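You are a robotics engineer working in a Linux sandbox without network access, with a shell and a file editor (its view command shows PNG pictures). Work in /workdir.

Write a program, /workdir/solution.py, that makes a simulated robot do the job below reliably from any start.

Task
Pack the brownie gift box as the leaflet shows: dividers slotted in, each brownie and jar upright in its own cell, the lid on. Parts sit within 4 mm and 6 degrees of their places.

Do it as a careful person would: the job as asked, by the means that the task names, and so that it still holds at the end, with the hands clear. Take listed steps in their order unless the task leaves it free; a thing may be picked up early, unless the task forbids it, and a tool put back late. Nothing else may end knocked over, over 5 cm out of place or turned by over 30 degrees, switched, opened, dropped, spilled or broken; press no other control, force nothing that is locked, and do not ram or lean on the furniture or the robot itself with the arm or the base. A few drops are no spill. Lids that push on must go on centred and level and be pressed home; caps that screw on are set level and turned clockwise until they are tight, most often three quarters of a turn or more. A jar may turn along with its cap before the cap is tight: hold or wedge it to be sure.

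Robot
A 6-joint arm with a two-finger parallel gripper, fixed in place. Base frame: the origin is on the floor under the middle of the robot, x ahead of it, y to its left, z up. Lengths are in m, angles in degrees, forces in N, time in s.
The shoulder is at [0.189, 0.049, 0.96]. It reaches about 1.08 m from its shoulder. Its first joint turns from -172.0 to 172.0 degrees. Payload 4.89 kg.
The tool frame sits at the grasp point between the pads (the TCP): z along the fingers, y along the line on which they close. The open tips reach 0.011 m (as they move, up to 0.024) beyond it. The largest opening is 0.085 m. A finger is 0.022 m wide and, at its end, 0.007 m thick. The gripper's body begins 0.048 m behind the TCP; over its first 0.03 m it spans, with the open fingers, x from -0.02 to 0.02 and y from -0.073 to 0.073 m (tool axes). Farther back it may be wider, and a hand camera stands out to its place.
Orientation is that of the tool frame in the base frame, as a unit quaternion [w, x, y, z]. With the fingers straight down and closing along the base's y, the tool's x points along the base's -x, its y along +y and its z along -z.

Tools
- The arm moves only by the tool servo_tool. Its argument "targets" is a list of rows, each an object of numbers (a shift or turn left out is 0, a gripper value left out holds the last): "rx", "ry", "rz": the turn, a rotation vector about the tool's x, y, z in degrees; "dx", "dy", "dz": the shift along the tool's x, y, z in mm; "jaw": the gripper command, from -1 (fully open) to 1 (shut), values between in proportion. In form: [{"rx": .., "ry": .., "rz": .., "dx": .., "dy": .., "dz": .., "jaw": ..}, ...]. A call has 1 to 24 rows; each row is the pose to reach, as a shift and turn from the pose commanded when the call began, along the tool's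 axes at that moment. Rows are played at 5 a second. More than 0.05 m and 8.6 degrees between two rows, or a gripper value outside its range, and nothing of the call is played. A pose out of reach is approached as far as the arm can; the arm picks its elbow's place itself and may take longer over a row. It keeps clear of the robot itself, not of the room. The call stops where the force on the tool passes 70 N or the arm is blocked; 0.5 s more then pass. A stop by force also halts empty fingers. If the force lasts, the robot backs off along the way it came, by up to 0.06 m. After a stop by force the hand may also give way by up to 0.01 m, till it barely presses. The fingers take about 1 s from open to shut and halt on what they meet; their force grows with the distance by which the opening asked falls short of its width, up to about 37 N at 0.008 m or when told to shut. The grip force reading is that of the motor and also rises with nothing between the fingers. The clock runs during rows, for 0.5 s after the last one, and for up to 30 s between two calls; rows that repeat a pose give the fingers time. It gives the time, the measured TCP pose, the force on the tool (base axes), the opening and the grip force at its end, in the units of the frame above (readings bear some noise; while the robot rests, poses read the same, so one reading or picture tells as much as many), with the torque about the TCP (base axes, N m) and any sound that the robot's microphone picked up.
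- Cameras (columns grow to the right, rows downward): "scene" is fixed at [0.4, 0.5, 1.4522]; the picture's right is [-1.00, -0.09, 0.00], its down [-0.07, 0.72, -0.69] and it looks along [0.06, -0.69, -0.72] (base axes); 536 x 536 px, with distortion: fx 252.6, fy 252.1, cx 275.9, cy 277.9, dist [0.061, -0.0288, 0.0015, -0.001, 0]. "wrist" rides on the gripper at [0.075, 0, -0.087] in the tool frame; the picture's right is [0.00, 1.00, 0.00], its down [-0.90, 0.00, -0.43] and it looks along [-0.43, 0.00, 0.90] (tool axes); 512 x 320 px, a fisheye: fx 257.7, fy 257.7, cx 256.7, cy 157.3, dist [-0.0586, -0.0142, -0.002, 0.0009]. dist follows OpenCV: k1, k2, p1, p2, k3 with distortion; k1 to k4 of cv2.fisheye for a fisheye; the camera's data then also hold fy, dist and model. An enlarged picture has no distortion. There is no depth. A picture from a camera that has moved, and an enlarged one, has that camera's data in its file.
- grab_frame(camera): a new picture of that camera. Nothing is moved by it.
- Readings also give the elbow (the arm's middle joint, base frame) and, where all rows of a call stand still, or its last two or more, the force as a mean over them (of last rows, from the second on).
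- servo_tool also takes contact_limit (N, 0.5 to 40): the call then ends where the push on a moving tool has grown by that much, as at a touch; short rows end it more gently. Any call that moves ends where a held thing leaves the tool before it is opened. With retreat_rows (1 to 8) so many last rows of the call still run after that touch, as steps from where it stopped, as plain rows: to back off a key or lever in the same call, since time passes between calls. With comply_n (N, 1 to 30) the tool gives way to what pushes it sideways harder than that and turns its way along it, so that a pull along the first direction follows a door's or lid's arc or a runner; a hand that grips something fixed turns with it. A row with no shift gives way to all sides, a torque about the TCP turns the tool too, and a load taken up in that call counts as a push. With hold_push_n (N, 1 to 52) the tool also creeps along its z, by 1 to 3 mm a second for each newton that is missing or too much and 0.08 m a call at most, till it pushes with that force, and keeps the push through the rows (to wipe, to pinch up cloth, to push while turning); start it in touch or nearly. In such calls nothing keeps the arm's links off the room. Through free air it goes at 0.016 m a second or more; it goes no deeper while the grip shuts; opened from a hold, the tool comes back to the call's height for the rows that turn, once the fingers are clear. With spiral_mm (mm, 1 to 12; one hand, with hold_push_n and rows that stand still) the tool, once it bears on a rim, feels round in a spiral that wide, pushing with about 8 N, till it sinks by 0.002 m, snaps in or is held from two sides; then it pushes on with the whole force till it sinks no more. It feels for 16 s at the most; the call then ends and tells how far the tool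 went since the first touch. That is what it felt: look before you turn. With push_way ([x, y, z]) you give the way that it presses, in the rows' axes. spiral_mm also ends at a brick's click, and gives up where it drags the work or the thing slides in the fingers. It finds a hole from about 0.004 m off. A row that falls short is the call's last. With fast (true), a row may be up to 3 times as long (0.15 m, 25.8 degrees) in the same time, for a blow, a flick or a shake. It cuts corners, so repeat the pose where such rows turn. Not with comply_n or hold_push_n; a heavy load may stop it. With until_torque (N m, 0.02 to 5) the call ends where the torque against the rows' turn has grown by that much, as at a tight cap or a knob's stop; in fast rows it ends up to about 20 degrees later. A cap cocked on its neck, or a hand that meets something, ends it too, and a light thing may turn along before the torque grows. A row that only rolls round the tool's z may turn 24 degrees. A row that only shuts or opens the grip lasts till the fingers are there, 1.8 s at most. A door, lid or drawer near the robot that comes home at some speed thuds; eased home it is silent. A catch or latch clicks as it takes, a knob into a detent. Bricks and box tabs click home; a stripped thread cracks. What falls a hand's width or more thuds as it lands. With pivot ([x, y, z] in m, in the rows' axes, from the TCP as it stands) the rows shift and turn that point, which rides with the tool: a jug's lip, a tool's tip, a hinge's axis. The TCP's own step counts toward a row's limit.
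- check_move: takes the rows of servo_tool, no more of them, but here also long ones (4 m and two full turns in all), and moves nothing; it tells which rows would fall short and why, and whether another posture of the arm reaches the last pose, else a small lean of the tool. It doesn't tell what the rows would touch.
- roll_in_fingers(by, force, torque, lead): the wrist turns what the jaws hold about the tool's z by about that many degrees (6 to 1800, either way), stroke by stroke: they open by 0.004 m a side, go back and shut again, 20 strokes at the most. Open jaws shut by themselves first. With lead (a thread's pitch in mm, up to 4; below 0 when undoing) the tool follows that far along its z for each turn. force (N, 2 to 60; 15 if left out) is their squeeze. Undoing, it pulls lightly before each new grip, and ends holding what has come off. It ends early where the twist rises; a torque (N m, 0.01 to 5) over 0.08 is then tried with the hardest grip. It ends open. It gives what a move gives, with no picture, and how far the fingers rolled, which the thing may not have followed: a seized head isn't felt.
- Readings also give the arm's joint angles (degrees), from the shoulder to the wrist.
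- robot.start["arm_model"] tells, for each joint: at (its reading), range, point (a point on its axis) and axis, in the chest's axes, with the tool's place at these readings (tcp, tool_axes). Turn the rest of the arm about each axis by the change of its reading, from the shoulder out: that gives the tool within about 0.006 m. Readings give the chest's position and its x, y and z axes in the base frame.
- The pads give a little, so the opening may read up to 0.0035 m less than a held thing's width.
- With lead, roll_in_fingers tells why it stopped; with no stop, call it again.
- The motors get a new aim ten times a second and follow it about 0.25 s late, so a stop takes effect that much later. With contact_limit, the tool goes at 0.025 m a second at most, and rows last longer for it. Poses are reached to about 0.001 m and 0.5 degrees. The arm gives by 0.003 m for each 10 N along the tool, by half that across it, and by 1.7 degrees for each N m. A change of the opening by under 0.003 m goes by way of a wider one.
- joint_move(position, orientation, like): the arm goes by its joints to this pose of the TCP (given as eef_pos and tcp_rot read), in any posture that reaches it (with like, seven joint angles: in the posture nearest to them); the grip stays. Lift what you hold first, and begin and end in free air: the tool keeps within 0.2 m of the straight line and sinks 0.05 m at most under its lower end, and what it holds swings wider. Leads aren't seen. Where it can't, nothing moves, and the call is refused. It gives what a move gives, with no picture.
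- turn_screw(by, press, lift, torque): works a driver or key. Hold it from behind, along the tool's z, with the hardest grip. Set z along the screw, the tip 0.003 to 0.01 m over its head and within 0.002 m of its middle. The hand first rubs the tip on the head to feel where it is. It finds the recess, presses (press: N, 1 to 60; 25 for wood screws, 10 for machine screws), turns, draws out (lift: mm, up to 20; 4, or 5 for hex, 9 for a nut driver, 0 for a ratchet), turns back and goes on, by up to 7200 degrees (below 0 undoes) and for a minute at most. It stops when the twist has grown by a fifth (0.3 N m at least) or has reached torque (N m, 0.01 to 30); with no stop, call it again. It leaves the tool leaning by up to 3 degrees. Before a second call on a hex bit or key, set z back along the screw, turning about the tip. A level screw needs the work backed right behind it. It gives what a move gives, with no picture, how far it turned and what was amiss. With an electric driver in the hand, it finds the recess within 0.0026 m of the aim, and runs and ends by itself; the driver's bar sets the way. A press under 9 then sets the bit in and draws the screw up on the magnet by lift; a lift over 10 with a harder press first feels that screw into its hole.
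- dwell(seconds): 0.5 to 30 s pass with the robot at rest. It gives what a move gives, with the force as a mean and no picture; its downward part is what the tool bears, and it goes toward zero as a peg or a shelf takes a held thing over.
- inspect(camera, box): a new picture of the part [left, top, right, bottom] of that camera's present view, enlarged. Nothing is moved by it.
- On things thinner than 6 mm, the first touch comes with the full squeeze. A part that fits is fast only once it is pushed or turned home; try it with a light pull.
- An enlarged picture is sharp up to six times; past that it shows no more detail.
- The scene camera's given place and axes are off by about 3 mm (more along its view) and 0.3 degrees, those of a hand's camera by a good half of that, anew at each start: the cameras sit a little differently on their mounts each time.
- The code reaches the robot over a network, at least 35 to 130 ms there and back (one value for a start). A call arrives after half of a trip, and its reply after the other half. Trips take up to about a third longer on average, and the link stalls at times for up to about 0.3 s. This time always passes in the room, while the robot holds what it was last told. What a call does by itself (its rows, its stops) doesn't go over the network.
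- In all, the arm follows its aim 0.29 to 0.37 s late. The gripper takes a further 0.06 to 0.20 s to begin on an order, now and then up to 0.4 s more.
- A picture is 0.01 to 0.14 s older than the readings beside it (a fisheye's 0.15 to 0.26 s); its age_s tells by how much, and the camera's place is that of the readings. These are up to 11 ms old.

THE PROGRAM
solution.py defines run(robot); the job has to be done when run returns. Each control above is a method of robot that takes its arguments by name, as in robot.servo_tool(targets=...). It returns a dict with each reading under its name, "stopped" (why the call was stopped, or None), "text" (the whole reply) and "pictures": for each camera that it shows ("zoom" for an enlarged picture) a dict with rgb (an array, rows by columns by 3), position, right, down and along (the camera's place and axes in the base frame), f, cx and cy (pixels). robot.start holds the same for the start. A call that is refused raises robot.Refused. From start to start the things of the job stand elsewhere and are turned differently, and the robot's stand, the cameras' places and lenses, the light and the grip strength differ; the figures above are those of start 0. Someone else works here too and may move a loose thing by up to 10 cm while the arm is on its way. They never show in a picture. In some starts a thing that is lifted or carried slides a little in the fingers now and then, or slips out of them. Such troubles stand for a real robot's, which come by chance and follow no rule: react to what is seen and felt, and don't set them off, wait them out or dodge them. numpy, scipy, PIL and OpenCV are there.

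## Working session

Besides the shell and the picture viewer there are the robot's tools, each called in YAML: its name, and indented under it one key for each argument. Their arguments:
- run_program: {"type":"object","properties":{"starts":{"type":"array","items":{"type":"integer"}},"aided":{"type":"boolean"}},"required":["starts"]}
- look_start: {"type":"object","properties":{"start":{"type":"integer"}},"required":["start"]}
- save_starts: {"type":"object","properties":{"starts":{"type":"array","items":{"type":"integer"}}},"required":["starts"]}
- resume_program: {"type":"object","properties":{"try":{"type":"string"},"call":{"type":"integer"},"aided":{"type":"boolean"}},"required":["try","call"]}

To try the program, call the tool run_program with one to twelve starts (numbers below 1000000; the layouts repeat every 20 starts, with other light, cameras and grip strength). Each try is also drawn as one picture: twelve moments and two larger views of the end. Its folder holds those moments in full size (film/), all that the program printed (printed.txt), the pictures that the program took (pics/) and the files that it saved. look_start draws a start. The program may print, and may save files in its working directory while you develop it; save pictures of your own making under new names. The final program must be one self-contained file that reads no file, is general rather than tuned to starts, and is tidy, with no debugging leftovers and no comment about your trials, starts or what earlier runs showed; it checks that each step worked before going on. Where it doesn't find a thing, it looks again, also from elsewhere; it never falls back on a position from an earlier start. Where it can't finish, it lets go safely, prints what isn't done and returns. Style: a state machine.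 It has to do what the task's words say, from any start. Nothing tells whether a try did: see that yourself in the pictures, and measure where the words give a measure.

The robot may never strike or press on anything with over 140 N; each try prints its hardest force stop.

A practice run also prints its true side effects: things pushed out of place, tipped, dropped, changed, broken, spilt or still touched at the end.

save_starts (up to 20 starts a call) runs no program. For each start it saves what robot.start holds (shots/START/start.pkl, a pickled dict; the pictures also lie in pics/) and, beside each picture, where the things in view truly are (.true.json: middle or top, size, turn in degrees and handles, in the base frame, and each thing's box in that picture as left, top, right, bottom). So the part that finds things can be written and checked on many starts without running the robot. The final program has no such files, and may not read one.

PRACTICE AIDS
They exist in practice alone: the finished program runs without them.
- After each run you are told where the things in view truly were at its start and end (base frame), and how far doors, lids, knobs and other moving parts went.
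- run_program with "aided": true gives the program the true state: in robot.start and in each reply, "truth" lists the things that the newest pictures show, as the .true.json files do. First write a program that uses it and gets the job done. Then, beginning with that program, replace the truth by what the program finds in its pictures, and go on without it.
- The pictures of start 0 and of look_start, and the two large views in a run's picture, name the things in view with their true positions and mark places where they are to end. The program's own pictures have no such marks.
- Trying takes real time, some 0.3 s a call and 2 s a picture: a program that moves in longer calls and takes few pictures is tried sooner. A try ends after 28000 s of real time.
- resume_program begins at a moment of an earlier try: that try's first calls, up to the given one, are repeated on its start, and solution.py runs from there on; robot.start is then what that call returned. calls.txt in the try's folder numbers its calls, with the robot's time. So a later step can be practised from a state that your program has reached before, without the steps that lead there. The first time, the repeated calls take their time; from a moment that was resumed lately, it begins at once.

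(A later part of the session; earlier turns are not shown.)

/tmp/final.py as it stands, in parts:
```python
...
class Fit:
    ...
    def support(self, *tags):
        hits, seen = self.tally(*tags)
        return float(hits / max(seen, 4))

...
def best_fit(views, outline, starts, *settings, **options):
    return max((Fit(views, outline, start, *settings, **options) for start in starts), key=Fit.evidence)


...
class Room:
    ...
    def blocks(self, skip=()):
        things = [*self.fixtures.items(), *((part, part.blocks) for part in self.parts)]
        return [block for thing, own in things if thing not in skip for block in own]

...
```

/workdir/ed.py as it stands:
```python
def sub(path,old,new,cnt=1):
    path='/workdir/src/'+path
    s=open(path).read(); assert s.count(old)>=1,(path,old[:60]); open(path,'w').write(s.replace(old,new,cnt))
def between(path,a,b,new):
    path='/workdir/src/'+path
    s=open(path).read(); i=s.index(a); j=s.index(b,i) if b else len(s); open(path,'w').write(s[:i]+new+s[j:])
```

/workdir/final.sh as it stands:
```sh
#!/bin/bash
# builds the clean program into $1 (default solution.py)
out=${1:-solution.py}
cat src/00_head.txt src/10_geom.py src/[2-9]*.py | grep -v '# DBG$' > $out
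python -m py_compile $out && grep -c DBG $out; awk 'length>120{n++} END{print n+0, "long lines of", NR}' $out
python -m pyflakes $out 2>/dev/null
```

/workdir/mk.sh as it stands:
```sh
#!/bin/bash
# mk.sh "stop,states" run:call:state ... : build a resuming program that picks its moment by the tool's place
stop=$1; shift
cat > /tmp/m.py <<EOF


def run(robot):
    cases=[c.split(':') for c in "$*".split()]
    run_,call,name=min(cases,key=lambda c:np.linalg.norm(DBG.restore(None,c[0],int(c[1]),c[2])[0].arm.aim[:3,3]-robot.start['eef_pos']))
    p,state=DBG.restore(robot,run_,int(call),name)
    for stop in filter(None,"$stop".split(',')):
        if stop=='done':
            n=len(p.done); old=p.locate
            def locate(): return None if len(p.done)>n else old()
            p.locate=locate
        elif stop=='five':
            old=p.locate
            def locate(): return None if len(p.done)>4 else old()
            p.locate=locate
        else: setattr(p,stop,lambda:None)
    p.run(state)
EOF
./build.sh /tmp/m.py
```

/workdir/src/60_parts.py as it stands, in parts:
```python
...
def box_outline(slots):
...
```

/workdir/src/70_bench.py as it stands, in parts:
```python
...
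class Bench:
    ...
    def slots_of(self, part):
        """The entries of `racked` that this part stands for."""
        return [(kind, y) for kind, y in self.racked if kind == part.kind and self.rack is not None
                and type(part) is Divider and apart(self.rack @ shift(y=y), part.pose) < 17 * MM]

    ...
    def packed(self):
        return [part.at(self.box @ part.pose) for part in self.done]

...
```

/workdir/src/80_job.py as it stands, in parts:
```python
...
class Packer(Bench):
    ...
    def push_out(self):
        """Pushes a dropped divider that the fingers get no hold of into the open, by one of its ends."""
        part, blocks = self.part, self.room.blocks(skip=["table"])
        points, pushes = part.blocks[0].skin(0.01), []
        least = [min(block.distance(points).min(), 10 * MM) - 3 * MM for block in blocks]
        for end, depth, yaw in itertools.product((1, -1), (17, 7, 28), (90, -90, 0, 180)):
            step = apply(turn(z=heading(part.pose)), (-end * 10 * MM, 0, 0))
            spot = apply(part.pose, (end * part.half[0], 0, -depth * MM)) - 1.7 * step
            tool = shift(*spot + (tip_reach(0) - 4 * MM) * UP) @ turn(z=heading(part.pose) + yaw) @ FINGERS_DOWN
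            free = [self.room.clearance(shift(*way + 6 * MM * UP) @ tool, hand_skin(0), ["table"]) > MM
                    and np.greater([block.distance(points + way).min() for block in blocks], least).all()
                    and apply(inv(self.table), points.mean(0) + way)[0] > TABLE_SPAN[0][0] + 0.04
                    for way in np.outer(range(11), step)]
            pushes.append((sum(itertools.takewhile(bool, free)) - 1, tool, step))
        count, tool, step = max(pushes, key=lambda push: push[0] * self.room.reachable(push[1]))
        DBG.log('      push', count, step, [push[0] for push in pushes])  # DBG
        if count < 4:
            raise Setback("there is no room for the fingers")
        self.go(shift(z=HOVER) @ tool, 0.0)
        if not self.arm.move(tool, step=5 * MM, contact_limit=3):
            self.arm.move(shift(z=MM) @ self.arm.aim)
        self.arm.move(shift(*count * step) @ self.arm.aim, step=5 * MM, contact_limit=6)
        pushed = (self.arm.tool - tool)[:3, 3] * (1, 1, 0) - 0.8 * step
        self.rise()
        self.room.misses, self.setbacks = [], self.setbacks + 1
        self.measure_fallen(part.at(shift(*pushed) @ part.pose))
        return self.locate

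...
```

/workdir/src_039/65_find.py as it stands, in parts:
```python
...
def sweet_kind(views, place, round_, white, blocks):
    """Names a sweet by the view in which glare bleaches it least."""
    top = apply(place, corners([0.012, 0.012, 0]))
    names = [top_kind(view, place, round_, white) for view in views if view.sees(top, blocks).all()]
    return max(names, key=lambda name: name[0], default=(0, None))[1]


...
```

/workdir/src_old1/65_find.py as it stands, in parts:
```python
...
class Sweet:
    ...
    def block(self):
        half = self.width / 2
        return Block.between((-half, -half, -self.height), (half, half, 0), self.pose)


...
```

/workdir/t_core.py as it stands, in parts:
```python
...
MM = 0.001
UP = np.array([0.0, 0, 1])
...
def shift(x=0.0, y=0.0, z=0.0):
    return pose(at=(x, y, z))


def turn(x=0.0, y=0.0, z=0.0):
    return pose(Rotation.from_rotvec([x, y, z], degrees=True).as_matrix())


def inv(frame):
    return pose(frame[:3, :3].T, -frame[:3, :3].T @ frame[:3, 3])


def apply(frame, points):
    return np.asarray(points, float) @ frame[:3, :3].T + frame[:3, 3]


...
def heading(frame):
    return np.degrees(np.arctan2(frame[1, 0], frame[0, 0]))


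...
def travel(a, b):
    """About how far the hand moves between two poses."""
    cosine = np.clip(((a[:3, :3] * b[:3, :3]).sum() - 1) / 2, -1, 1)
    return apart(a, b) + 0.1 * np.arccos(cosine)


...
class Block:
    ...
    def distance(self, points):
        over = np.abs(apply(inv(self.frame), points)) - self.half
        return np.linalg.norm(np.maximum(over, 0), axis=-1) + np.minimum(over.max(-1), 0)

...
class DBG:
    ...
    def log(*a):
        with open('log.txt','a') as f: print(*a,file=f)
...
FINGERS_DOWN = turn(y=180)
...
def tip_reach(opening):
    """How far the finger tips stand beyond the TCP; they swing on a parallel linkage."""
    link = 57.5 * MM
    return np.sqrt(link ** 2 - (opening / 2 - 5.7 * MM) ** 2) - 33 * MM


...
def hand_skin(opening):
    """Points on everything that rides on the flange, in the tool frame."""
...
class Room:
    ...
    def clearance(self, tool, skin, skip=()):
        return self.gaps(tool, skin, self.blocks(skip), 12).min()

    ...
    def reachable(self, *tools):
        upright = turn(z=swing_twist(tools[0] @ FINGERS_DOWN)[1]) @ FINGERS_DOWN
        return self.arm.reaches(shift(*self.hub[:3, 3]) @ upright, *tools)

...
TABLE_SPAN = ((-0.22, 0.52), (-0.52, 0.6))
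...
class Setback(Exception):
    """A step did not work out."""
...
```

View /workdir/runs/042_start41/film.png

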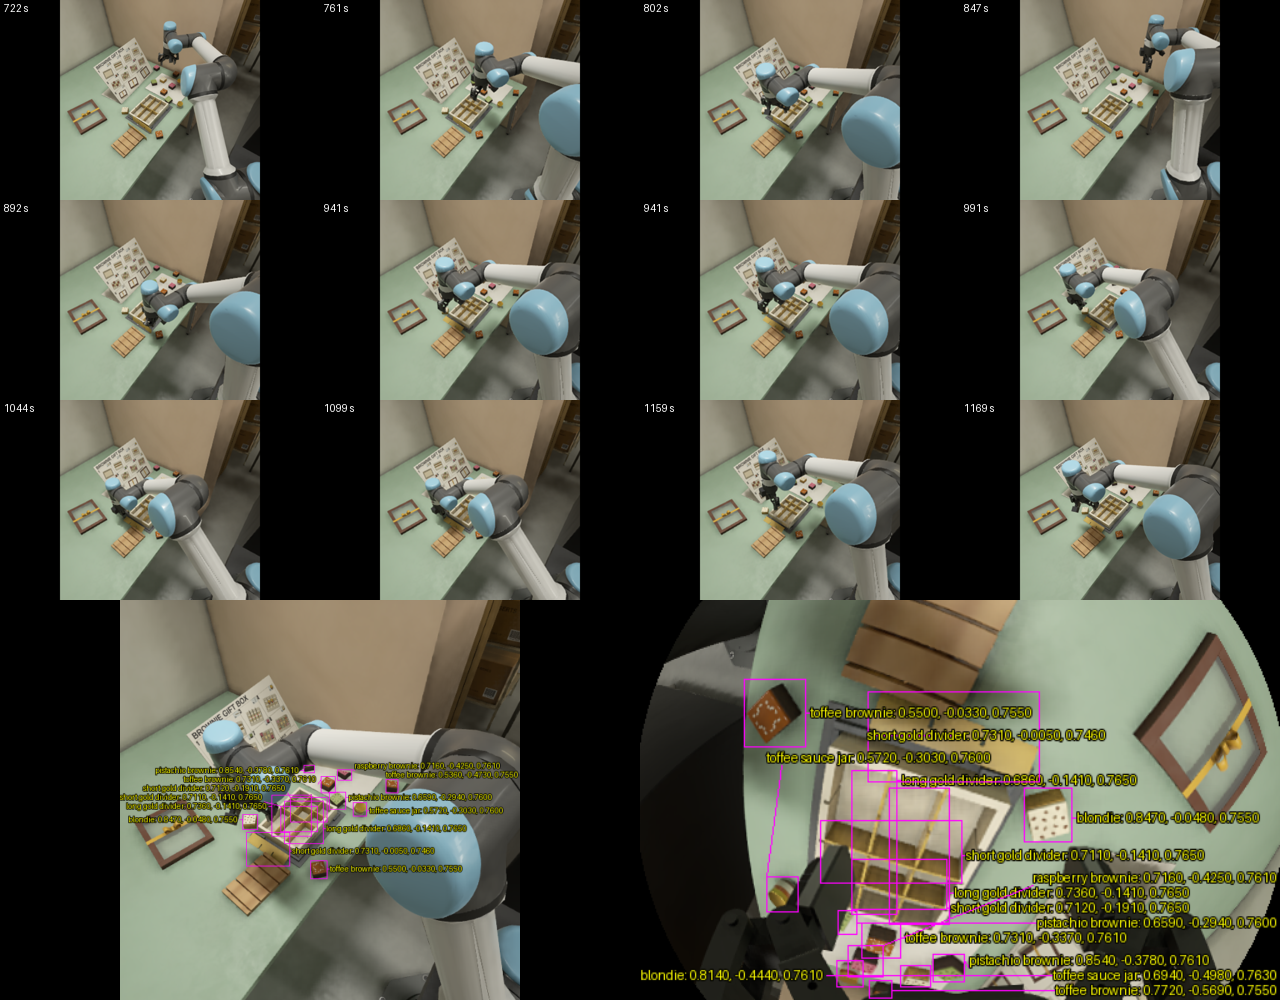

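```bash
cd /workdir && awk '/^push_out short #801/,/^locate short #843/' runs/042_start41/log.txt | cut -c1-260 | head -20;  awk '/^push_out short #758/,/^locate short #801/' runs/042_start41/log.txt | cut -c1-260 | head -12
```

```text
push_out short #801
      push 7 [-0.00999979 -0.00006477  0.        ] [np.int64(7), np.int64(7), np.int64(7), -1, -1, -1, -1, -1, np.int64(7), np.int64(7), np.int64(7), -1, np.int64(2), np.int64(2), np.int64(2), -1, -1, -1, -1, -1, -1, -1, np.int64(2), -1]
      route 20 1
    t953.2 n24 [830.4  -5.1 836. ] err[-1.   0.9 -0.4] F[-0.2, 0.0, 0.7] T[-0.01, -0.01, -0.03] w0.0 g15.6    
    t954.3 n2 [830.4  -5.2 836.1] err[-1.   0.8 -0.3] F[-0.15, 0.16, -0.27] T[0.02, 0.01, -0.03] w0.0 g15.9    
    t958.8 n19 [830.8  -6.3 766.6] err[-0.6 -0.3  0.2] F[-0.34, 0.07, 0.12] T[-0.01, 0.02, 0.0] w0.0 g16.2 {'contact_limit': 3}   
    t960.5 n19 [820.9  -6.9 766. ] err[59.8 -0.3 -0.5] F[1.8, -0.4, 0.3] T[-0.02, -0.04, 0.0] w0.0 g15.5 {'contact_limit': 6}  stopped in row 6: the force on the tool changed by as much as was asked; the commanded pose now lies on the row's line, as far along 
    t962.9 n9 [821.2  -5.5 857.4] err[0.3 1.4 1.5] F[-0.02, -0.16, -0.17] T[-0.02, -0.01, 0.05] w0.0 g15.7    
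      route 20 1
    t965.2 n7 [728.7 -23.7 944.2] err[1.2 1.1 1.1] F[-0.2, 0.33, 0.11] T[0.0, 0.02, 0.0] w84.8 g0.1    
    view 34 push_out
      route 20 1
    t968.9 n14 [713.9  -6.5 943. ] err[-1.1  0.6 -0.1] F[0.21, -0.1, -0.24] T[0.01, 0.0, 0.0] w84.8 g0.0    
    view 35 push_out
      route 20 1
    t972.6 n14 [727.1  10.8 942.2] err[-0.2  0.  -0.9] F[0.01, -0.04, -0.01] T[-0.02, 0.02, -0.03] w84.8 g0.1    
    view 36 push_out
      anyhow [34, 35, 36] 0.76 0.96 0.92 [731.6 -23.1 750.1] [74.8  0.1  0.3] lean 75
locate short #843
push_out short #758
      push 5 [0.00999982 0.00005944 0.        ] [np.int64(4), np.int64(4), np.int64(4), -1, -1, -1, -1, -1, np.int64(4), np.int64(4), np.int64(4), -1, np.int64(5), np.int64(5), np.int64(5), -1, np.int64(0), np.int64(0), np.int64(0), -1, np.int64(2), np.int64(2
      route 20 1
    t922.5 n24 [602.8  -7.6 837.1] err[ 0.8 -0.4  0.2] F[-0.4, -0.3, -0.8] T[-0.05, 0.01, -0.02] w0.0 g12.1    
    t923.6 n2 [602.9  -7.4 836.8] err[ 0.9 -0.2 -0.1] F[-0.08, -0.43, -0.02] T[0.02, -0.01, 0.0] w0.0 g11.9    
    t927.6 n18 [601.9  -7.4 768.2] err[-0.1 -0.2  1.3] F[-0.5, 0.1, 0.5] T[0.01, 0.01, -0.01] w0.0 g12.0 {'contact_limit': 3}  stopped in row 17: the force on the tool changed by as much as was asked; the commanded pose now lies on the row's line, as far along
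    t928.9 n3 [601.6  -7.5 769.3] err[-0.3 -0.1  0.1] F[-0.03, 0.05, 0.1] T[0.01, -0.01, 0.0] w0.0 g12.8    
    t932.4 n14 [652.   -7.2 769.3] err[ 0.3 -0.   0. ] F[0.16, 0.14, 0.36] T[0.01, -0.03, -0.02] w0.0 g11.5 {'contact_limit': 6}   
    t934.9 n9 [652.1  -7.1 856.4] err[0.3 0.1 0.5] F[-0.27, 0.0, 0.22] T[-0.03, -0.01, -0.02] w0.0 g11.6    
      route 20 1
    t937.1 n7 [732.5 -24.1 943.2] err[-0.1 -0.1  0.1] F[0.08, 0.26, 0.0] T[-0.01, 0.01, 0.01] w85.3 g0.0    
    view 31 push_out
```

```bash
cd /workdir && python - <<'EOF'
from ed import *
between('80_job.py','''        for end, depth, yaw in itertools.product((1, -1), (17, 7, 28), (90, -90, 0, 180)):''','''        count, tool, step = max(''','''        for dip, end, depth, yaw in itertools.product((4, 0), (1, -1), (17, 5, 30), (90, -90, 0, 180)):
            step = apply(turn(z=heading(part.pose)), (-end * 10 * MM, 0, 0))
            spot = apply(part.pose, (end * part.half[0], 0, -depth * MM)) - 1.7 * step
            tool = shift(*spot + (tip_reach(0) - dip * MM) * UP) @ turn(z=heading(part.pose) + yaw) @ FINGERS_DOWN
            free = (self.room.clearance(shift(*way) @ tool, hand_skin(0), ["table"]) > 0.5 * MM
                    and np.greater([block.distance(points + way).min() for block in blocks], least).all()
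                    and apply(inv(self.table), points.mean(0) + way)[0] > TABLE_SPAN[0][0] + 0.04
                    for way in np.outer(range(11), step))
            if all(travel(tool, miss) > 3 * MM for miss in self.room.misses):
                pushes.append((sum(itertools.takewhile(bool, free)) - 1, tool, step))
''')
sub('80_job.py','''        count, tool, step = max(pushes, key=lambda push: push[0] * self.room.reachable(push[1]))
''','''        count, tool, step = max(pushes, key=lambda push: push[0] > 3 and push[0] * self.room.reachable(push[1]))
''')
sub('80_job.py','''        self.room.misses, self.setbacks = [], self.setbacks + 1
''','''        self.room.misses = self.room.misses + [tool] if np.linalg.norm(pushed) < 15 * MM else []
        self.setbacks += 1
''')
EOF
sed -n '/def push_out/,/def lay_on_wall/p' src/80_job.py; ./mk.sh five 039_start41:546:locate 039_start84:460:locate
```

```text
    def push_out(self):
        """Pushes a dropped divider that the fingers get no hold of into the open, by one of its ends."""
        part, blocks = self.part, self.room.blocks(skip=["table"])
        points, pushes = part.blocks[0].skin(0.01), []
        least = [min(block.distance(points).min(), 10 * MM) - 3 * MM for block in blocks]
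        for dip, end, depth, yaw in itertools.product((4, 0), (1, -1), (17, 5, 30), (90, -90, 0, 180)):
            step = apply(turn(z=heading(part.pose)), (-end * 10 * MM, 0, 0))
            spot = apply(part.pose, (end * part.half[0], 0, -depth * MM)) - 1.7 * step
            tool = shift(*spot + (tip_reach(0) - dip * MM) * UP) @ turn(z=heading(part.pose) + yaw) @ FINGERS_DOWN
            free = (self.room.clearance(shift(*way) @ tool, hand_skin(0), ["table"]) > 0.5 * MM
                    and np.greater([block.distance(points + way).min() for block in blocks], least).all()
                    and apply(inv(self.table), points.mean(0) + way)[0] > TABLE_SPAN[0][0] + 0.04
                    for way in np.outer(range(11), step))
            if all(travel(tool, miss) > 3 * MM for miss in self.room.misses):
                pushes.append((sum(itertools.takewhile(bool, free)) - 1, tool, step))
        count, tool, step = max(pushes, key=lambda push: push[0] > 3 and push[0] * self.room.reachable(push[1]))
        DBG.log('      push', count, step, [push[0] for push in pushes])  # DBG
        if count < 4:
            raise Setback("there is no room for the fingers")
        self.go(shift(z=HOVER) @ tool, 0.0)
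        if not self.arm.move(tool, step=5 * MM, contact_limit=3):
            self.arm.move(shift(z=MM) @ self.arm.aim)
        self.arm.move(shift(*count * step) @ self.arm.aim, step=5 * MM, contact_limit=6)
        pushed = (self.arm.tool - tool)[:3, 3] * (1, 1, 0) - 0.8 * step
        self.rise()
        self.room.misses = self.room.misses + [tool] if np.linalg.norm(pushed) < 15 * MM else []
        self.setbacks += 1
        self.measure_fallen(part.at(shift(*pushed) @ part.pose))
        return self.locate

    def lay_on_wall(self):
```

resume_program:
  try: "039_start41"
  call: 546
  aided: true

```text
start 41: the program ran to its end; ended at 1473 s after 557 calls; force stops 0; side effects: none; picture: runs/043_start41/film.png
truly, at the start (base frame, m): long gold divider middle [0.682, 0.172, 0.762], turned -5.0 degrees; long gold divider middle [0.679, 0.136, 0.762], turned -5.0 degrees; short gold divider middle [0.676, 0.101, 0.762], turned -5.0 degrees; short gold divider middle [0.673, 0.065, 0.762], turned -5.0 degrees; short gold divider middle [0.669, 0.029, 0.762], turned -5.0 degrees; toffee sauce jar middle [0.694, -0.498, 0.763], turned 4.0 degrees; toffee sauce jar middle [0.572, -0.303, 0.76], turned 134.0 degrees; toffee brownie middle [0.731, -0.337, 0.761], turned 180.0 degrees; toffee brownie middle [0.536, -0.473, 0.755], turned 115.0 degrees; toffee brownie middle [0.55, -0.033, 0.755], turned 139.0 degrees; toffee brownie middle [0.772, -0.569, 0.755], turned -94.0 degrees; pistachio brownie middle [0.659, -0.294, 0.76], turned -104.0 degrees; pistachio brownie middle [0.854, -0.378, 0.761], turned -39.0 degrees; raspberry brownie middle [0.716, -0.425, 0.761], turned 84.0 degrees; raspberry brownie middle [0.952,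 -0.54, 0.755], turned 85.0 degrees; blondie middle [0.847, -0.048, 0.755], turned -143.0 degrees
truly, at the end (base frame, m): long gold divider middle [0.686, -0.141, 0.765], turned 90.0 degrees; long gold divider middle [0.736, -0.141, 0.765], turned -90.0 degrees; short gold divider middle [0.711, -0.141, 0.765], turned 0.0 degrees; short gold divider middle [0.685, -0.025, 0.764], turned -1.0 degrees; short gold divider middle [0.711, -0.191, 0.765], turned 0.0 degrees; toffee sauce jar middle [0.694, -0.498, 0.763], turned 4.0 degrees; toffee sauce jar middle [0.572, -0.303, 0.76], turned 134.0 degrees; toffee brownie middle [0.731, -0.337, 0.761], turned 180.0 degrees; toffee brownie middle [0.536, -0.473, 0.755], turned 115.0 degrees; toffee brownie middle [0.55, -0.033, 0.755], turned 139.0 degrees; toffee brownie middle [0.772, -0.569, 0.755], turned -94.0 degrees; pistachio brownie middle [0.659, -0.294, 0.76], turned -104.0 degrees; pistachio brownie middle [0.854, -0.378, 0.761], turned -39.0 degrees; raspberry brownie middle [0.716, -0.425, 0.761], turned 84.0 degrees; raspberry brownie middle [0.952, -0.54, 0.755], turned 85.0 degrees; blondie middle [0.847, -0.048, 0.755], turned -143.0 degrees
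Not done: short divider, jar, jar, toffee brownie, toffee brownie, toffee brownie, toffee brownie, pistachio brownie, pistachio brownie, raspberry brownie, raspberry brownie, blondie, blondie, lid
```

```bash
cd /workdir && d=$(ls -d runs/*_start41 | tail -1); grep -E '^[a-z_]+ .*#|SETBACK|STAGED| push |anyhow' $d/log.txt | sed 's/np.int64//g' | cut -c1-170 | head -70
```

```text
locate short #546
grasp short #550
carry short #556
align short #558
insert short #559
release short #563
check short #565
locate short #569
push_out short #569
      push -1 [-0.00998992  0.00044881  0.        ] [-1, -1, -1, -1, -1, -1, -1, -1, -1, -1, -1, -1, -1, -1, -1, -1, -1, -1, -1, -1, -1, -1, -1, -1, -1, -1, -1, -1, -1, -
SETBACK 751.2 push_out short there is no room for the fingers None [ 13.   2. 203.]
recover short #569
search short #570
      anyhow [11, 12, 13] 0.82 0.69 0.58 [676.8 -28.7 780.7] [12.1 -2.  -2.5] lean 12
locate short #619
push_out short #619
      push -1 [-0.00998924  0.00046386  0.        ] [-1, -1, -1, -1, -1, -1, -1, -1, -1, -1, -1, -1, -1, -1, -1, -1, -1, -1, -1, -1, -1, -1, -1, -1, -1, -1, -1, -1, -1, -
SETBACK 805.7 push_out short there is no room for the fingers None [  22. -345.  166.]
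recover short #619
search short #620
      anyhow [23, 24, 25] 0.54 0.44 0.35 [675.6 -31.5 782.8] [18.  -4.1 -1.2] lean 18
locate short #668
push_out short #668
      push -1 [-0.00999477  0.00032352  0.        ] [-1, -1, -1, -1, -1, -1, -1, -1, -1, -1, -1, -1, -1, -1, -1, -1, -1, -1, -1, -1, -1, -1, -1, -1, -1, -1, -1, -1, -1, -
SETBACK 874.4 push_out short there is no room for the fingers None [  39. -306.  166.]
recover short #668
search short #669
      anyhow [35, 36, 37] 0.83 0.67 0.61 [677.  -28.7 780.4] [ -3.5 -19.  176.6] lean 12
locate short #717
push_out short #717
      push -1 [ 0.0099903  -0.00044036  0.        ] [-1, -1, -1, -1, -1, -1, -1, -1, -1, -1, -1, -1, -1, -1, -1, -1, -1, -1, -1, -1, -1, -1, -1, -1, -1, -1, -1, -1, -1, -
SETBACK 943.1 push_out short there is no room for the fingers None [  40. -297.  167.]
recover short #717
search short #718
      anyhow [47, 48, 49] 0.82 0.65 0.6 [676.9 -28.8 780.9] [12.4 -2.2 -2.3] lean 13
locate short #767
push_out short #767
      push -1 [-0.00999038  0.00043852  0.        ] [-1, -1, -1, -1, -1, -1, -1, -1, -1, -1, -1, -1, -1, -1, -1, -1, -1, -1, -1, -1, -1, -1, -1, -1, -1, -1, -1, -1, -1, -
SETBACK 1004.7 push_out short there is no room for the fingers None [  22. -346.  166.]
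recover short #767
search short #768
      anyhow [59, 60, 61] 0.83 0.66 0.69 [676.8 -28.8 780.7] [12.4 -2.2 -2.3] lean 13
locate short #817
push_out short #817
      push -1 [-0.00999022  0.00044207  0.        ] [-1, -1, -1, -1, -1, -1, -1, -1, -1, -1, -1, -1, -1, -1, -1, -1, -1, -1, -1, -1, -1, -1, -1, -1, -1, -1, -1, -1, -1, -
SETBACK 1070.1 push_out short there is no room for the fingers None [  22. -343.  167.]
recover short #817
search short #818
      anyhow [71, 72, 73] 0.61 0.79 0.46 [676.8 -29.7 781.6] [14.  -2.1 -2.3] lean 14
locate short #866
push_out short #866
      push 4 [ 0.00999037 -0.00043875  0.        ] [-1, -1, -1, -1, -1, -1, -1, -1, -1, -1, -1, -1, -1, -1, -1, -1, -1, -1, (4), -1, -1, -1, -1, -1, -1, -1, -1, -1, -1, -
      anyhow [76, 77, 78] 0.79 0.76 0.92 [684.4 -31.8 780.1] [19.4 -2.  -0. ] lean 19
locate short #885
push_out short #885
      push -1 [-0.00999981  0.00006176  0.        ] [-1, -1, -1, -1, -1, -1, -1, -1, -1, -1, -1, -1, (2), (2), (2), (0), (2), (2), (2), (1), (0), (0), (0), -1, -1, -1, -1
SETBACK 1171.8 push_out short there is no room for the fingers None [-33. 134. 203.]
recover short #885
search short #886
      anyhow [86, 87, 88] 0.73 0.99 0.95 [684.3 -31.9 779.8] [19.2 -2.2  0. ] lean 19
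locate short #944
push_out short #944
      push -1 [-0.00999984  0.000057    0.        ] [-1, -1, -1, -1, -1, -1, -1, -1, -1, -1, -1, -1, (2), (2), (2), (0), (2), (2), (2), (1), (0), (0), (0), -1, -1, -1, -1
SETBACK 1242.5 push_out short there is no room for the fingers None [  89. -339.  165.]
recover short #944
search short #945
      anyhow [100, 101, 102] 0.65 0.98 0.94 [684.2 -32.2 780. ] [20.  -2.3  0.1] lean 20
locate short #1003
push_out short #1003
      push -1 [-0.00999984  0.00005663  0.        ] [-1, -1, -1, -1, -1, -1, -1, -1, -1, -1, -1, -1, (2), (2), (2), (0), (2), (2), (2), (1), (0), (0), (0), -1, -1, -1, -1
```

```bash
cd /workdir && python - <<'EOF'
from ed import *
sub('80_job.py','''        for dip, end, depth, yaw in itertools.product((4, 0), (1, -1), (17, 5, 30), (90, -90, 0, 180)):
            step = apply(turn(z=heading(part.pose)), (-end * 10 * MM, 0, 0))
            spot = apply(part.pose, (end * part.half[0], 0, -depth * MM)) - 1.7 * step
            tool = shift(*spot + (tip_reach(0) - dip * MM) * UP) @ turn(z=heading(part.pose) + yaw) @ FINGERS_DOWN
''','''        for (aside, dip), end, depth, yaw in itertools.product(
                ((0, 4), (0, 0), (0.7, 4), (-0.7, 4)), (1, -1), (17, 5, 30), (90, -90, 0, 180)):
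            step = apply(turn(z=heading(part.pose)), (-end * 10 * MM, 0, 0))
            spot = apply(part.pose, (end * part.half[0], 0, -depth * MM)) - 1.7 * step + aside * np.cross(UP, step)
            tool = shift(*spot + (tip_reach(0) - dip * MM) * UP) @ turn(z=heading(part.pose) + yaw) @ FINGERS_DOWN
''')
sub('80_job.py','''            if all(travel(tool, miss) > 3 * MM for miss in self.room.misses):
                pushes.append((sum(itertools.takewhile(bool, free)) - 1, tool, step))
        count, tool, step = max(pushes, key=lambda push: push[0] > 3 and push[0] * self.room.reachable(push[1]))
        DBG.log('      push', count, step, [push[0] for push in pushes])  # DBG
        if count < 4:
            raise Setback("there is no room for the fingers")
''','''            if all(travel(tool, miss) > 3 * MM for miss in self.room.misses):
                pushes.append((sum(itertools.takewhile(bool, free)) - 1, tool, step))
        DBG.log('      push', *[push[0] for push in pushes])  # DBG
        for count, tool, step in sorted(pushes, key=lambda push: -push[0]):
            if count > 3 and self.room.reachable(tool):
                break
        else:
            raise Setback("there is no room for the fingers")
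''')
EOF
./mk.sh five 039_start41:546:locate 039_start84:460:locate
```

```text
(no output)
```

resume_program:
  try: "039_start41"
  call: 546
  aided: true

```text
start 41: the program ran to its end; ended at 1165 s after 329 calls; force stops 0; side effects: none; picture: runs/044_start41/film.png
truly, at the start (base frame, m): long gold divider middle [0.682, 0.172, 0.762], turned -5.0 degrees; long gold divider middle [0.679, 0.136, 0.762], turned -5.0 degrees; short gold divider middle [0.676, 0.101, 0.762], turned -5.0 degrees; short gold divider middle [0.673, 0.065, 0.762], turned -5.0 degrees; short gold divider middle [0.669, 0.029, 0.762], turned -5.0 degrees; toffee sauce jar middle [0.694, -0.498, 0.763], turned 4.0 degrees; toffee sauce jar middle [0.572, -0.303, 0.76], turned 134.0 degrees; toffee brownie middle [0.731, -0.337, 0.761], turned 180.0 degrees; toffee brownie middle [0.536, -0.473, 0.755], turned 115.0 degrees; toffee brownie middle [0.55, -0.033, 0.755], turned 139.0 degrees; toffee brownie middle [0.772, -0.569, 0.755], turned -94.0 degrees; pistachio brownie middle [0.659, -0.294, 0.76], turned -104.0 degrees; pistachio brownie middle [0.854, -0.378, 0.761], turned -39.0 degrees; raspberry brownie middle [0.716, -0.425, 0.761], turned 84.0 degrees; raspberry brownie middle [0.952, -0.54, 0.755], turned 85.0 degrees; blondie middle [0.847, -0.048, 0.755], turned -143.0 degrees
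truly, at the end (base frame, m): long gold divider middle [0.685, -0.141, 0.765], turned 90.0 degrees; long gold divider middle [0.735, -0.141, 0.765], turned -90.0 degrees; short gold divider middle [0.711, -0.141, 0.765], turned 0.0 degrees; short gold divider middle [0.71, -0.091, 0.765], turned 0.0 degrees; short gold divider middle [0.711, -0.191, 0.765], turned 0.0 degrees; toffee sauce jar middle [0.694, -0.498, 0.763], turned 4.0 degrees; toffee sauce jar middle [0.572, -0.303, 0.76], turned 134.0 degrees; toffee brownie middle [0.731, -0.337, 0.761], turned 180.0 degrees; toffee brownie middle [0.536, -0.473, 0.755], turned 115.0 degrees; toffee brownie middle [0.55, -0.033, 0.755], turned 139.0 degrees; toffee brownie middle [0.772, -0.569, 0.755], turned -94.0 degrees; pistachio brownie middle [0.659, -0.294, 0.76], turned -104.0 degrees; pistachio brownie middle [0.854, -0.378, 0.761], turned -39.0 degrees; raspberry brownie middle [0.716, -0.425, 0.761], turned 84.0 degrees; raspberry brownie middle [0.952, -0.54, 0.755], turned 85.0 degrees; blondie middle [0.847, -0.048, 0.755], turned -143.0 degrees
```

```bash
cd /workdir && d=$(ls -d runs/*_start41 | tail -1); grep -E '^[a-z_]+ .*#|SETBACK|STAGED|anyhow' $d/log.txt | cut -c1-120 | head -50
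```

```text
locate short #546
grasp short #550
carry short #556
align short #558
insert short #559
release short #563
check short #565
locate short #569
push_out short #569
      anyhow [4, 5, 6] 0.77 0.96 0.99 [701.8 -23.8 755.3] [64.5  0.2  0.3] lean 64
locate short #587
push_out short #587
      anyhow [7, 8, 9] 0.71 0.94 0.92 [741.3 -22.6 750.7] [73.9  0.9  1.4] lean 74
locate short #606
      anyhow [10, 11, 12] 0.78 0.95 0.91 [741.3 -22.7 751. ] [73.4  1.   1.3] lean 73
grasp short #619
SETBACK 830.5 grasp short the fingers did not close on the part None [105. 140.  31.]
recover short #627
search short #629
locate short #633
      anyhow [14, 15, 16] 0.74 0.95 0.94 [741.4 -22.2 751.7] [72.2  1.4  1.7] lean 72
grasp short #646
SETBACK 864.7 grasp short the fingers did not close on the part None [106. 140.  31.]
recover short #654
search short #656
locate short #660
      anyhow [18, 19, 20] 0.72 0.95 0.94 [741.  -22.2 751.6] [72.4  1.5  1.8] lean 72
grasp short #673
SETBACK 895.4 grasp short the fingers did not close on the part None [106. 141.  31.]
recover short #681
search short #683
locate short #687
push_out short #688
      anyhow [22, 23, 24] 0.69 0.95 1.0 [734.6 -22.4 751.6] [71.6  2.3  3.1] lean 72
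locate short #706
push_out short #706
      anyhow [25, 26, 27] 0.7 0.94 1.0 [735.4 -22.3 751.5] [71.9  1.9  2.6] lean 72
locate short #726
push_out short #726
      anyhow [28, 29, 30] 0.72 0.95 0.92 [734.3 -22.1 751.8] [71.9  2.   2.4] lean 72
locate short #745
push_out short #745
      anyhow [31, 32, 33] 0.7 0.95 0.94 [734.8 -22.4 750.9] [73.4  0.9  1.2] lean 73
locate short #764
push_out short #764
      anyhow [34, 35, 36] 0.76 0.94 1.0 [675.2 -22.9 751.1] [72.9  1.   1.1] lean 73
locate short #784
push_out short #784
      anyhow [37, 38, 39] 0.73 0.94 0.94 [744.4 -21.6 749.6] [76.   1.2  1.6] lean 76
locate short #803
```

```bash
cd /workdir && ./final.sh /tmp/final.py; for f in src/[1-9]*.py; do grep -v '# DBG$' $f | awk -v f=$f 'length>120{print f": "$0}'; done; cat src/30_view.py src/40_fit.py
```

```text
0
5 long lines of 2125
src/60_parts.py:         starts = [self.pose @ shift(y=y * MM) @ turn(z=yaw) for y in np.arange(-9, 9.1) for yaw in np.arange(-5, 5.1, 0.5)]
src/60_parts.py:         return fit.support("top", "seam") > 0.5 and sweet_kind(views, fit.pose, self.round, white, ()) in (None, self.kind)
src/65_find.py:     return best_fit(views, box_outline(True), starts, (5, 5, 5, 0.01, 0.01, 2), (6, 4, 2.5, 1.5, 1, 0.7), calibrate=True)
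src/65_find.py:             part.blocks[0].distance(middle) < (18 if isinstance(part, Divider) else 12) * MM for part in (*known, *found))
src/70_bench.py:         others = [block for part in (*self.room.parts, *self.packed()) if not self.slots_of(part) for block in part.blocks]

# ---------------------------------------------------------------- pictures

def logs(colours):
    return np.log(np.maximum(colours, 0) + 8)


def lookup(image, pixels, blend=cv2.INTER_NEAREST):
    grid = np.clip(pixels, -9, 9999).astype(np.float32).reshape(-1, pixels.shape[-2], 2)
    found = cv2.remap(image, grid, None, blend, borderMode=cv2.BORDER_REPLICATE)
    return found.reshape(*pixels.shape[:-1], *image.shape[2:])


class View:
    """One picture with its camera model."""

    def __init__(self, picture, correction=np.eye(4), opening=None):
        self.rgb = np.asarray(picture["rgb"])
        self.colour = self.rgb.astype(np.float32)
        axes = np.array([picture["right"], picture["down"], picture["along"]], float).T
        self.given = pose(Rotation.from_matrix(axes).as_matrix(), picture["position"])
        self.camera = self.given @ correction
        self.tool = self.given @ inv(CAMERA_MOUNT)
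        self.focal = np.array([picture["f"], picture.get("fy", picture["f"])], float)
        self.centre = np.array([picture["cx"], picture["cy"]], float)
        self.lens, self.dist = picture.get("model"), picture.get("dist")
        self.size = np.array(self.rgb.shape[1::-1])
        self.hand = [] if opening is None else [b.moved(self.tool) for b in hand_blocks(opening)]

    @property
    def eye(self):
        return self.camera[:3, 3]

    def corrected(self, correction):
        other = copy.copy(self)
        other.camera = self.given @ correction
        return other

    def project(self, points):
        return self.project_local(apply(inv(self.camera), points))

    def project_local(self, local):
        flat = local[..., :2] / np.maximum(local[..., 2:], 1e-4)
        r2 = (flat ** 2).sum(-1, keepdims=True)
        if self.lens == "fisheye":
            r = np.sqrt(r2) + 1e-9
            angle = np.arctan(r)
            bent = angle * np.polyval([*self.dist[::-1], 1], angle ** 2)
            flat = np.where(angle < 1.08, flat / r * bent, 9.0)
        elif self.lens:
            k1, k2, p1, p2, k3 = self.dist
            x, y = flat[..., :1], flat[..., 1:]
            skew = np.concatenate([2 * p1 * x * y + p2 * (r2 + 2 * x * x),
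                                   2 * p2 * x * y + p1 * (r2 + 2 * y * y)], -1)
            flat = np.where(r2 < 2.5, flat * np.polyval([k3, k2, k1, 1], r2) + skew, 9.0)
        return flat * self.focal + self.centre

    def inside(self, pixels, border=2):
        return ((pixels > border) & (pixels < self.size - 1 - border)).all(-1)

    def sees(self, points, blocks=(), margin=1 * MM):
        seen = self.inside(self.project(points))
        for block in self.hand:
            seen &= ~block.hides(self.eye, points, margin)
        for block in blocks:
            seen &= ~block.hides(self.eye, points)
        return seen

    def sample(self, pixels):
        """Colours at these pixels."""
        return lookup(self.colour, pixels, cv2.INTER_CUBIC)

    def free_mask(self, blocks=()):
        """The pixels that neither the hand nor these blocks cover."""
        mask = np.ones(self.rgb.shape[:2], np.uint8)
        for block in (*self.hand, *blocks):
            local = apply(inv(self.camera), Block(block.frame, block.half + MM).skin(0.01))
            local = local[local[:, 2] > 0.5 * np.linalg.norm(local, axis=1)]
            if len(local) > 2:
                hull = cv2.convexHull(self.project_local(local).astype(np.int32))
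                cv2.fillConvexPoly(mask, hull, 0)
        return mask

    def flatten(self, chart, blocks=(), covers=()):
        """Log colours on a chart's plane, and where they are valid: not behind `blocks`, not on `covers`."""
        pixels = self.project(chart.points)
        valid = (lookup(self.free_mask(covers), pixels) > 0) & self.inside(pixels)
        for block in blocks:
            valid[valid] = ~block.hides(self.eye, chart.points[valid])
        return logs(self.sample(pixels)), valid


class Chart:
    """A grid on the z = 0 plane of a frame; rows run along x and columns along y."""

    def __init__(self, frame, x_span, y_span, step):
        self.frame, self.step, self.origin = frame, step, np.array([x_span[0], y_span[0]])
        x, y = np.meshgrid(np.arange(*x_span, step), np.arange(*y_span, step), indexing="ij")
        self.local = np.stack([x, y, 0 * x], -1)
        self.points = apply(frame, self.local)

    def seen_in(self, view):
        """The part of this chart that a view shows, or None."""
        sparse = self.local[::8, ::8]
        shown = sparse[view.inside(view.project(apply(self.frame, sparse)))]
        if len(shown) < 9:
            return None
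        low = np.maximum(shown.min(0) - 8 * self.step, self.local[0, 0])
        high = np.minimum(shown.max(0) + 8 * self.step, self.local[-1, -1])
        return Chart(self.frame, (low[0], high[0]), (low[1], high[1]), self.step)

    def place(self, row, column, yaw=0.0):
        return self.frame @ shift(*(self.origin + self.step * np.array([row, column]))) @ turn(z=yaw)


def line_kernel(lines, yaw, step):
    """A filter that averages along weighted segments (a, b, weight), turned by yaw."""
    radius = int(max(np.hypot(*end) for a, b, _ in lines for end in (a, b)) / step) + 2
    kernel = np.zeros((2 * radius + 1, 2 * radius + 1), np.float32)
    for a, b, weight in lines:
        spots = np.linspace(a, b, 200) @ turn(z=yaw)[:2, :2].T / step + radius
        base = np.floor(spots).astype(int)
        for offset in itertools.product((0, 1), repeat=2):
            share = np.prod(1 - np.abs(spots - base - offset), axis=1)
            np.add.at(kernel, tuple((base + offset).T), share * weight / len(spots))
    return kernel


def ridge_map(image, valid, yaw, width, cap):
    """How much brighter each pixel is than both its neighbours, `width` pixels off along yaw."""
    dx, dy = width * np.cos(np.radians(yaw)), width * np.sin(np.radians(yaw))
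    total = np.zeros_like(image)
    masked = np.where(valid, image, np.nan).astype(np.float32)
    for sign in (1, -1):
        move = np.float32([[1, 0, sign * dy], [0, 1, sign * dx]])
        other = cv2.warpAffine(masked, move, image.shape[::-1], borderValue=np.nan)
        total += np.nan_to_num(np.clip((masked - other) / cap, -1, 1))
    return total / 2


def rectangle_scores(image, valid, chart, half, width, cap, yaws):
    """Match of a bright rectangular band (centre line at `half`) for each yaw and place."""
    a, b = half
    scores = []
    for yaw in yaws:
        total = 0
        for normal, lines in ((0, [((s * a, -b), (s * a, b), 0.25) for s in (1, -1)]),
                              (90, [((-a, s * b), (a, s * b), 0.25) for s in (1, -1)])):
            ridge = ridge_map(image, valid, yaw + normal, width / chart.step, cap)
            total = total + cv2.filter2D(ridge, -1, line_kernel(lines, yaw, chart.step),
                                         borderType=cv2.BORDER_CONSTANT)
        scores.append(total)
    return np.array(scores)


def peaks(scores, chart, yaws, spacing, count):
    """The best places in a stack of score maps, as (score, pose)."""
    best, found = scores.max(0), []
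    for _ in range(count):
        row, column = np.unravel_index(best.argmax(), best.shape)
        found.append((float(best[row, column]),
                      chart.place(row, column, yaws[scores[:, row, column].argmax()])))
        cv2.circle(best, (int(column), int(row)), int(spacing / chart.step), -9.0, -1)
    return found


# ---------------------------------------------------------------- fitting edges

class Outline:
    """Sample points on the edges of a model, in the model's frame."""

    def __init__(self):
        self.points, self.along, self.out, self.faces, self.backs = (np.zeros((0, 3)) for _ in range(5))
        self.sign, self.radius, self.tag = np.zeros(0), np.zeros(0), np.zeros(0, "U12")

    def line(self, a, b, count, out, sign=0, tag="", face=(0, 0, 0), back=(0, 0, 0), radius=0.0):
        """Adds an edge. With sign 1 the picture darkens toward `out`, with -1 it brightens.
        It counts only while `face` is turned to the camera and `back` away from it.
        A rounded edge is seen `radius` outside of the line from a to b."""
        a, b = np.asarray(a, float), np.asarray(b, float)
        self.points = np.vstack([self.points, a + (np.arange(count)[:, None] + 0.5) / count * (b - a)])
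        for name, value in dict(along=unit(b - a), out=out, faces=face, backs=back).items():
            setattr(self, name, np.vstack([getattr(self, name), np.tile(value, (count, 1))]))
        for name, value in dict(sign=sign, radius=radius, tag=tag).items():
            setattr(self, name, np.append(getattr(self, name), [value] * count))
        return self

    def rectangle(self, half, z, count, sign=0, tag=""):
        for out, along in SIDES:
            middle, end = out * (*half, 0) + (0, 0, z), along * (np.array([*half, 0]) - 1.5 * MM)
            self.line(middle - end, middle + end, count, out, sign, tag)
        return self

    def silhouette(self, a, b, count, normals, radius, tag):
        """Adds the edge between two faces, for the views in which it bounds the solid."""
        for face, back in (normals, normals[::-1]):
            self.line(a, b, count, face + back, tag == "seam" and back[2] < 0, tag, face, back, radius)

    def slab(self, half, top, foot, radius, tags):
        """Adds a box with rounded edges; `tags` name its upper, upright and lower edges."""
        core = np.array([*half, 0]) - radius * np.array([1, 1, 0])
        high, low = (top - radius) * UP, (foot + radius) * UP
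        for out, along in SIDES:
            middle, end = out * core, along * (core - MM)
            for tag, level, normal in ((tags[0], high, UP), (tags[2], low, -UP)):
                if tag:
                    self.silhouette(middle + level - end, middle + level + end, 8, (out, normal), radius, tag)
            if tags[1]:
                side = np.cross(UP, out)
                corner = (out + side) * core
                self.silhouette(corner + high, corner + low, 4, (out, side), radius, tags[1])
        return self

    def ring(self, reach, z, tag, normal=None, radius=0.0, sign=0):
        """Adds a circle about z: a border drawn on a round side, or its edge with an end face."""
        for angle in range(0, 360, 15):
            out, along = turn(z=angle)[:3, :2].T
            if normal is None:
                spot = out * reach + UP * z
                self.line(spot - along * MM, spot + along * MM, 1, UP, sign, tag, out)
            else:
                spot = out * (reach - radius) + UP * z - normal * radius
                self.silhouette(spot - along * MM, spot + along * MM, 1, (out, normal), radius, tag)
        return self

    def turned_to(self, eye):
        """Which points count from this place of the camera."""
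        ray = unit(eye - self.points)
        return (((self.faces * ray).sum(-1) > 0.08) | ~self.faces.any(1)) & ((self.backs * ray).sum(-1) <= 0.08)

    def trace(self, view, frames):
        """For one pose or a stack of them: the points' pixels, the outward normals there, pixels
        to the metre, and which points count."""
        local = inv(view.camera) @ frames
        rot, at = np.swapaxes(local[..., :3, :3], -1, -2), local[..., None, :3, 3]
        points = self.points @ rot + at
        pixels = view.project_local(points)
        normal = unit(view.project_local(points + MM * self.along @ rot) - pixels)[..., ::-1] * [1, -1]
        outward = ((view.project_local(points + MM * self.out @ rot) - pixels) * normal).sum(-1, keepdims=True)
        eye = -at @ local[..., :3, :3]
        return pixels, np.where(outward < 0, -normal, normal), view.focal[0] / points[..., 2], self.turned_to(eye)

    def scan(self, view, frames, width):
        """A quick score for each of many poses: how well the outline lies on edges, give or take `width`."""
        pixels, normal, scale, counted = self.trace(view, np.array(frames))
        soft = cv2.GaussianBlur(view.colour, (0, 0), 0.5 * width * np.median(scale))
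        inner, outer = (lookup(soft, pixels + ((self.radius + step) * scale)[..., None] * normal)
                        for step in (-width, width))
        contrast = np.sqrt(np.square(inner - outer).mean(-1)) / ((inner + outer).mean(-1) / 2 + 20)
        counted &= view.inside(pixels) & (lookup(view.free_mask(), pixels) > 0)
        return (counted * (np.tanh(contrast / 0.2) * (self.sign * (inner - outer).mean(-1) >= 0) - 0.5)).sum(1)


class Matches:
    """Where the edges of an outline at a given pose are found in one view."""

    def __init__(self, view, outline, frame, reach, blocks):
        pixels, normal, scale, counted = outline.trace(view, frame)
        surface = apply(frame, outline.points + outline.radius[:, None] * unit(outline.out))
        index = np.flatnonzero(counted)[view.sees(surface[counted], blocks)]
        self.view, self.outline, self.seen = view, outline, index
        pixels, normal, scale = pixels[index], normal[index], scale[index]
        contrast = offset = np.zeros(len(index))
        if len(index):
            contrast, offset = self.search(pixels + (outline.radius[index] * scale)[:, None] * normal, normal,
                                           np.maximum(reach * scale, 2.0), outline.sign[index])
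        found = contrast > 0
        self.index, self.points, self.contrast = index[found], outline.points[index[found]], contrast[found]
        self.normal, self.scale = normal[found], scale[found]
        self.pixels = (pixels + offset[:, None] * normal)[found]

    def search(self, pixels, normal, reach, sign):
        """The strongest near edge across each point: its contrast (0 for none) and its offset."""
        step = max(0.5, reach.mean() / 10)
        steps = step * np.arange(-np.ceil(reach.max() / step) - 3, np.ceil(reach.max() / step) + 4)
        lines, tangent = pixels[:, None] + steps[:, None] * normal[:, None], normal[:, ::-1] * [1, -1]
        profile = sum(self.view.sample(lines + k * tangent[:, None]) for k in (-1.5, 0, 1.5)) / 3
        before, after = profile[:, :-4] + profile[:, 1:-3], profile[:, 3:-1] + profile[:, 4:]
        steps = steps[2:-2]
        strength = np.sqrt(((before - after) ** 2).mean(-1)) * (sign[:, None] * (before - after).mean(-1) >= 0)
        contrast = strength / ((before + after).mean(-1) / 2 + 40)
        crest = (strength[:, 1:-1] >= strength[:, :-2]) & (strength[:, 1:-1] > strength[:, 2:])
        nearness = np.abs(steps[1:-1]) / reach[:, None]
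        merit = np.sqrt(contrast[:, 1:-1]) * crest * (nearness <= 1) * (1 - 0.5 * nearness ** 2)
        rows, best = np.arange(len(pixels)), merit.argmax(1) + 1
        left, mid, right = (strength[rows, best + k] for k in (-1, 0, 1))
        fine = 0.5 * (left - right) / np.minimum(left - 2 * mid + right, -1e-6)
        return contrast[rows, best] * (merit.max(1) > 0) * (mid > 8), steps[best] + step * np.clip(fine, -1, 1)

    def misses(self, frame, correction=None):
        """Signed distances, in metres, from the model's edges to the found ones."""
        camera = self.view.camera if correction is None else self.view.given @ correction
        pixels = self.view.project_local(apply(inv(camera) @ frame, self.points))
        return ((self.pixels - pixels) * self.normal).sum(1) / self.scale


def nudge(change):
    return shift(*change[:3] * MM) @ turn(*change[3:6])


class Fit:
    """The pose at which an outline best matches some views.

    `spread` is how far the pose may be from `start`: x, y, z in mm and turns in degrees.
    `reaches` are the search widths of the successive rounds, in mm. With `calibrate`, the
    hand camera's place on its mount is solved for as well.
    """

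    def __init__(self, views, outline, start, spread, reaches, blocks=(), calibrate=False):
        spread = np.array([*spread, *([2, 2, 2, 0.3, 0.3, 0.3] if calibrate else [])], float)
        state = np.zeros(len(spread))

        def misses(trial):
            correction = nudge(trial[6:] * spread[6:]) if calibrate else None
            frame = start @ nudge(trial[:6] * spread[:6])
            return np.concatenate([m.misses(frame, correction) for m in self.matches]) / MM

        self.pose = start
        for reach in reaches:
            self.matches = [Matches(view, outline, self.pose, reach * MM, blocks) for view in views]
            for _ in range(4):
                miss = misses(state)
                slope = np.array([misses(state + 1e-3 * e) - miss for e in np.eye(len(state))]).T * 1e3
                width = 0.3 * reach
                weight = 1 / (1 + (miss / width) ** 2) ** 2 / width ** 2
                normal = slope.T * weight @ slope + np.eye(len(state))
                state -= np.linalg.solve(normal, slope.T * weight @ miss + state)
            self.pose = start @ nudge(state[:6] * spread[:6])
            if calibrate:
                self.correction = nudge(state[6:] * spread[6:])
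                views = [view.corrected(self.correction) for view in views]

    def tally(self, *tags):
        """Of the visible edge points (with these tags): how many lie on a clear edge, and their number."""
        hits = seen = 0
        for match in self.matches:
            wanted = np.isin(match.outline.tag, tags) | (not tags)
            near = np.abs(match.misses(self.pose)) < np.maximum(0.4 * MM, 0.9 / match.scale)
            hits += np.tanh(match.contrast[near & wanted[match.index]] / 0.1).sum()
            seen += wanted[match.seen].sum()
        return hits, seen

    def support(self, *tags):
        hits, seen = self.tally(*tags)
        return float(hits / max(seen, 4))

    def evidence(self):
        hits, seen = self.tally()
        return hits - 0.4 * seen


def best_fit(views, outline, starts, *settings, **options):
    return max((Fit(views, outline, start, *settings, **options) for start in starts), key=Fit.evidence)
```

```bash
cd /workdir && python - <<'EOF'
from ed import *
sub('60_parts.py','''        starts = [self.pose @ shift(y=y * MM) @ turn(z=yaw) for y in np.arange(-9, 9.1) for yaw in np.arange(-5, 5.1, 0.5)]
''','''        starts = [self.pose @ shift(y=y * MM) @ turn(z=yaw) for y in range(-9, 10) for yaw in np.linspace(-5, 5, 21)]
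''')
sub('60_parts.py','''        return fit.support("top", "seam") > 0.5 and sweet_kind(views, fit.pose, self.round, white, ()) in (None, self.kind)
''','''        return (fit.support("top", "seam") > 0.5
                and sweet_kind(views, fit.pose, self.round, white, ()) in (None, self.kind))
''')
sub('65_find.py','''    return best_fit(views, box_outline(True), starts, (5, 5, 5, 0.01, 0.01, 2), (6, 4, 2.5, 1.5, 1, 0.7), calibrate=True)
''','''    return best_fit(views, box_outline(True), starts, (5, 5, 5, 0.01, 0.01, 2), (6, 4, 2.5, 1.5, 1, 0.7),
                    calibrate=True)
''')
sub('65_find.py','''            part.blocks[0].distance(middle) < (18 if isinstance(part, Divider) else 12) * MM for part in (*known, *found))
''','''            part.blocks[0].distance(middle) < (18 if isinstance(part, Divider) else 12) * MM
            for part in (*known, *found))
''')
sub('70_bench.py','''        others = [block for part in (*self.room.parts, *self.packed()) if not self.slots_of(part) for block in part.blocks]
''','''        others = [block for part in self.room.parts + self.packed() if not self.slots_of(part) for block in part.blocks]
''')
EOF
./final.sh /tmp/final.py; python - <<'EOF'
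import ast,re,collections
s=open('/tmp/final.py').read(); t=ast.parse(s)
names=collections.Counter(re.findall(r'[A-Za-z_][A-Za-z_0-9]*',s))
defs=set()
for n in ast.walk(t):
    if isinstance(n,(ast.FunctionDef,ast.ClassDef)): defs.add(n.name)
    if isinstance(n,ast.Name) and isinstance(n.ctx,ast.Store): defs.add(n.id)
    if isinstance(n,ast.Attribute) and isinstance(n.ctx,ast.Store): defs.add(n.attr)
    if isinstance(n,ast.arg): defs.add(n.arg)
    if isinstance(n,(ast.Import,ast.ImportFrom)):
        for a in n.names: defs.add(a.asname or a.name)
print('once:',[d for d in defs if names[d]<2])
# unused locals / args per function
for f in ast.walk(t):
    if isinstance(f,ast.FunctionDef):
        st={n.id for n in ast.walk(f) if isinstance(n,ast.Name) and isinstance(n.ctx,ast.Store)}|{a.arg for a in f.args.args}
        ld={n.id for n in ast.walk(f) if isinstance(n,ast.Name) and isinstance(n.ctx,ast.Load)}
        u=st-ld-{'self','_'}
        if u: print(f.name,f.lineno,u)
EOF
./build.sh; grep -c DBG solution.py
```

```text
0
0 long lines of 2128
once: []
squeeze 914 {'hold'}
shown_by 922 {'views', 'white'}
shown_by 1152 {'views', 'white'}
47
```

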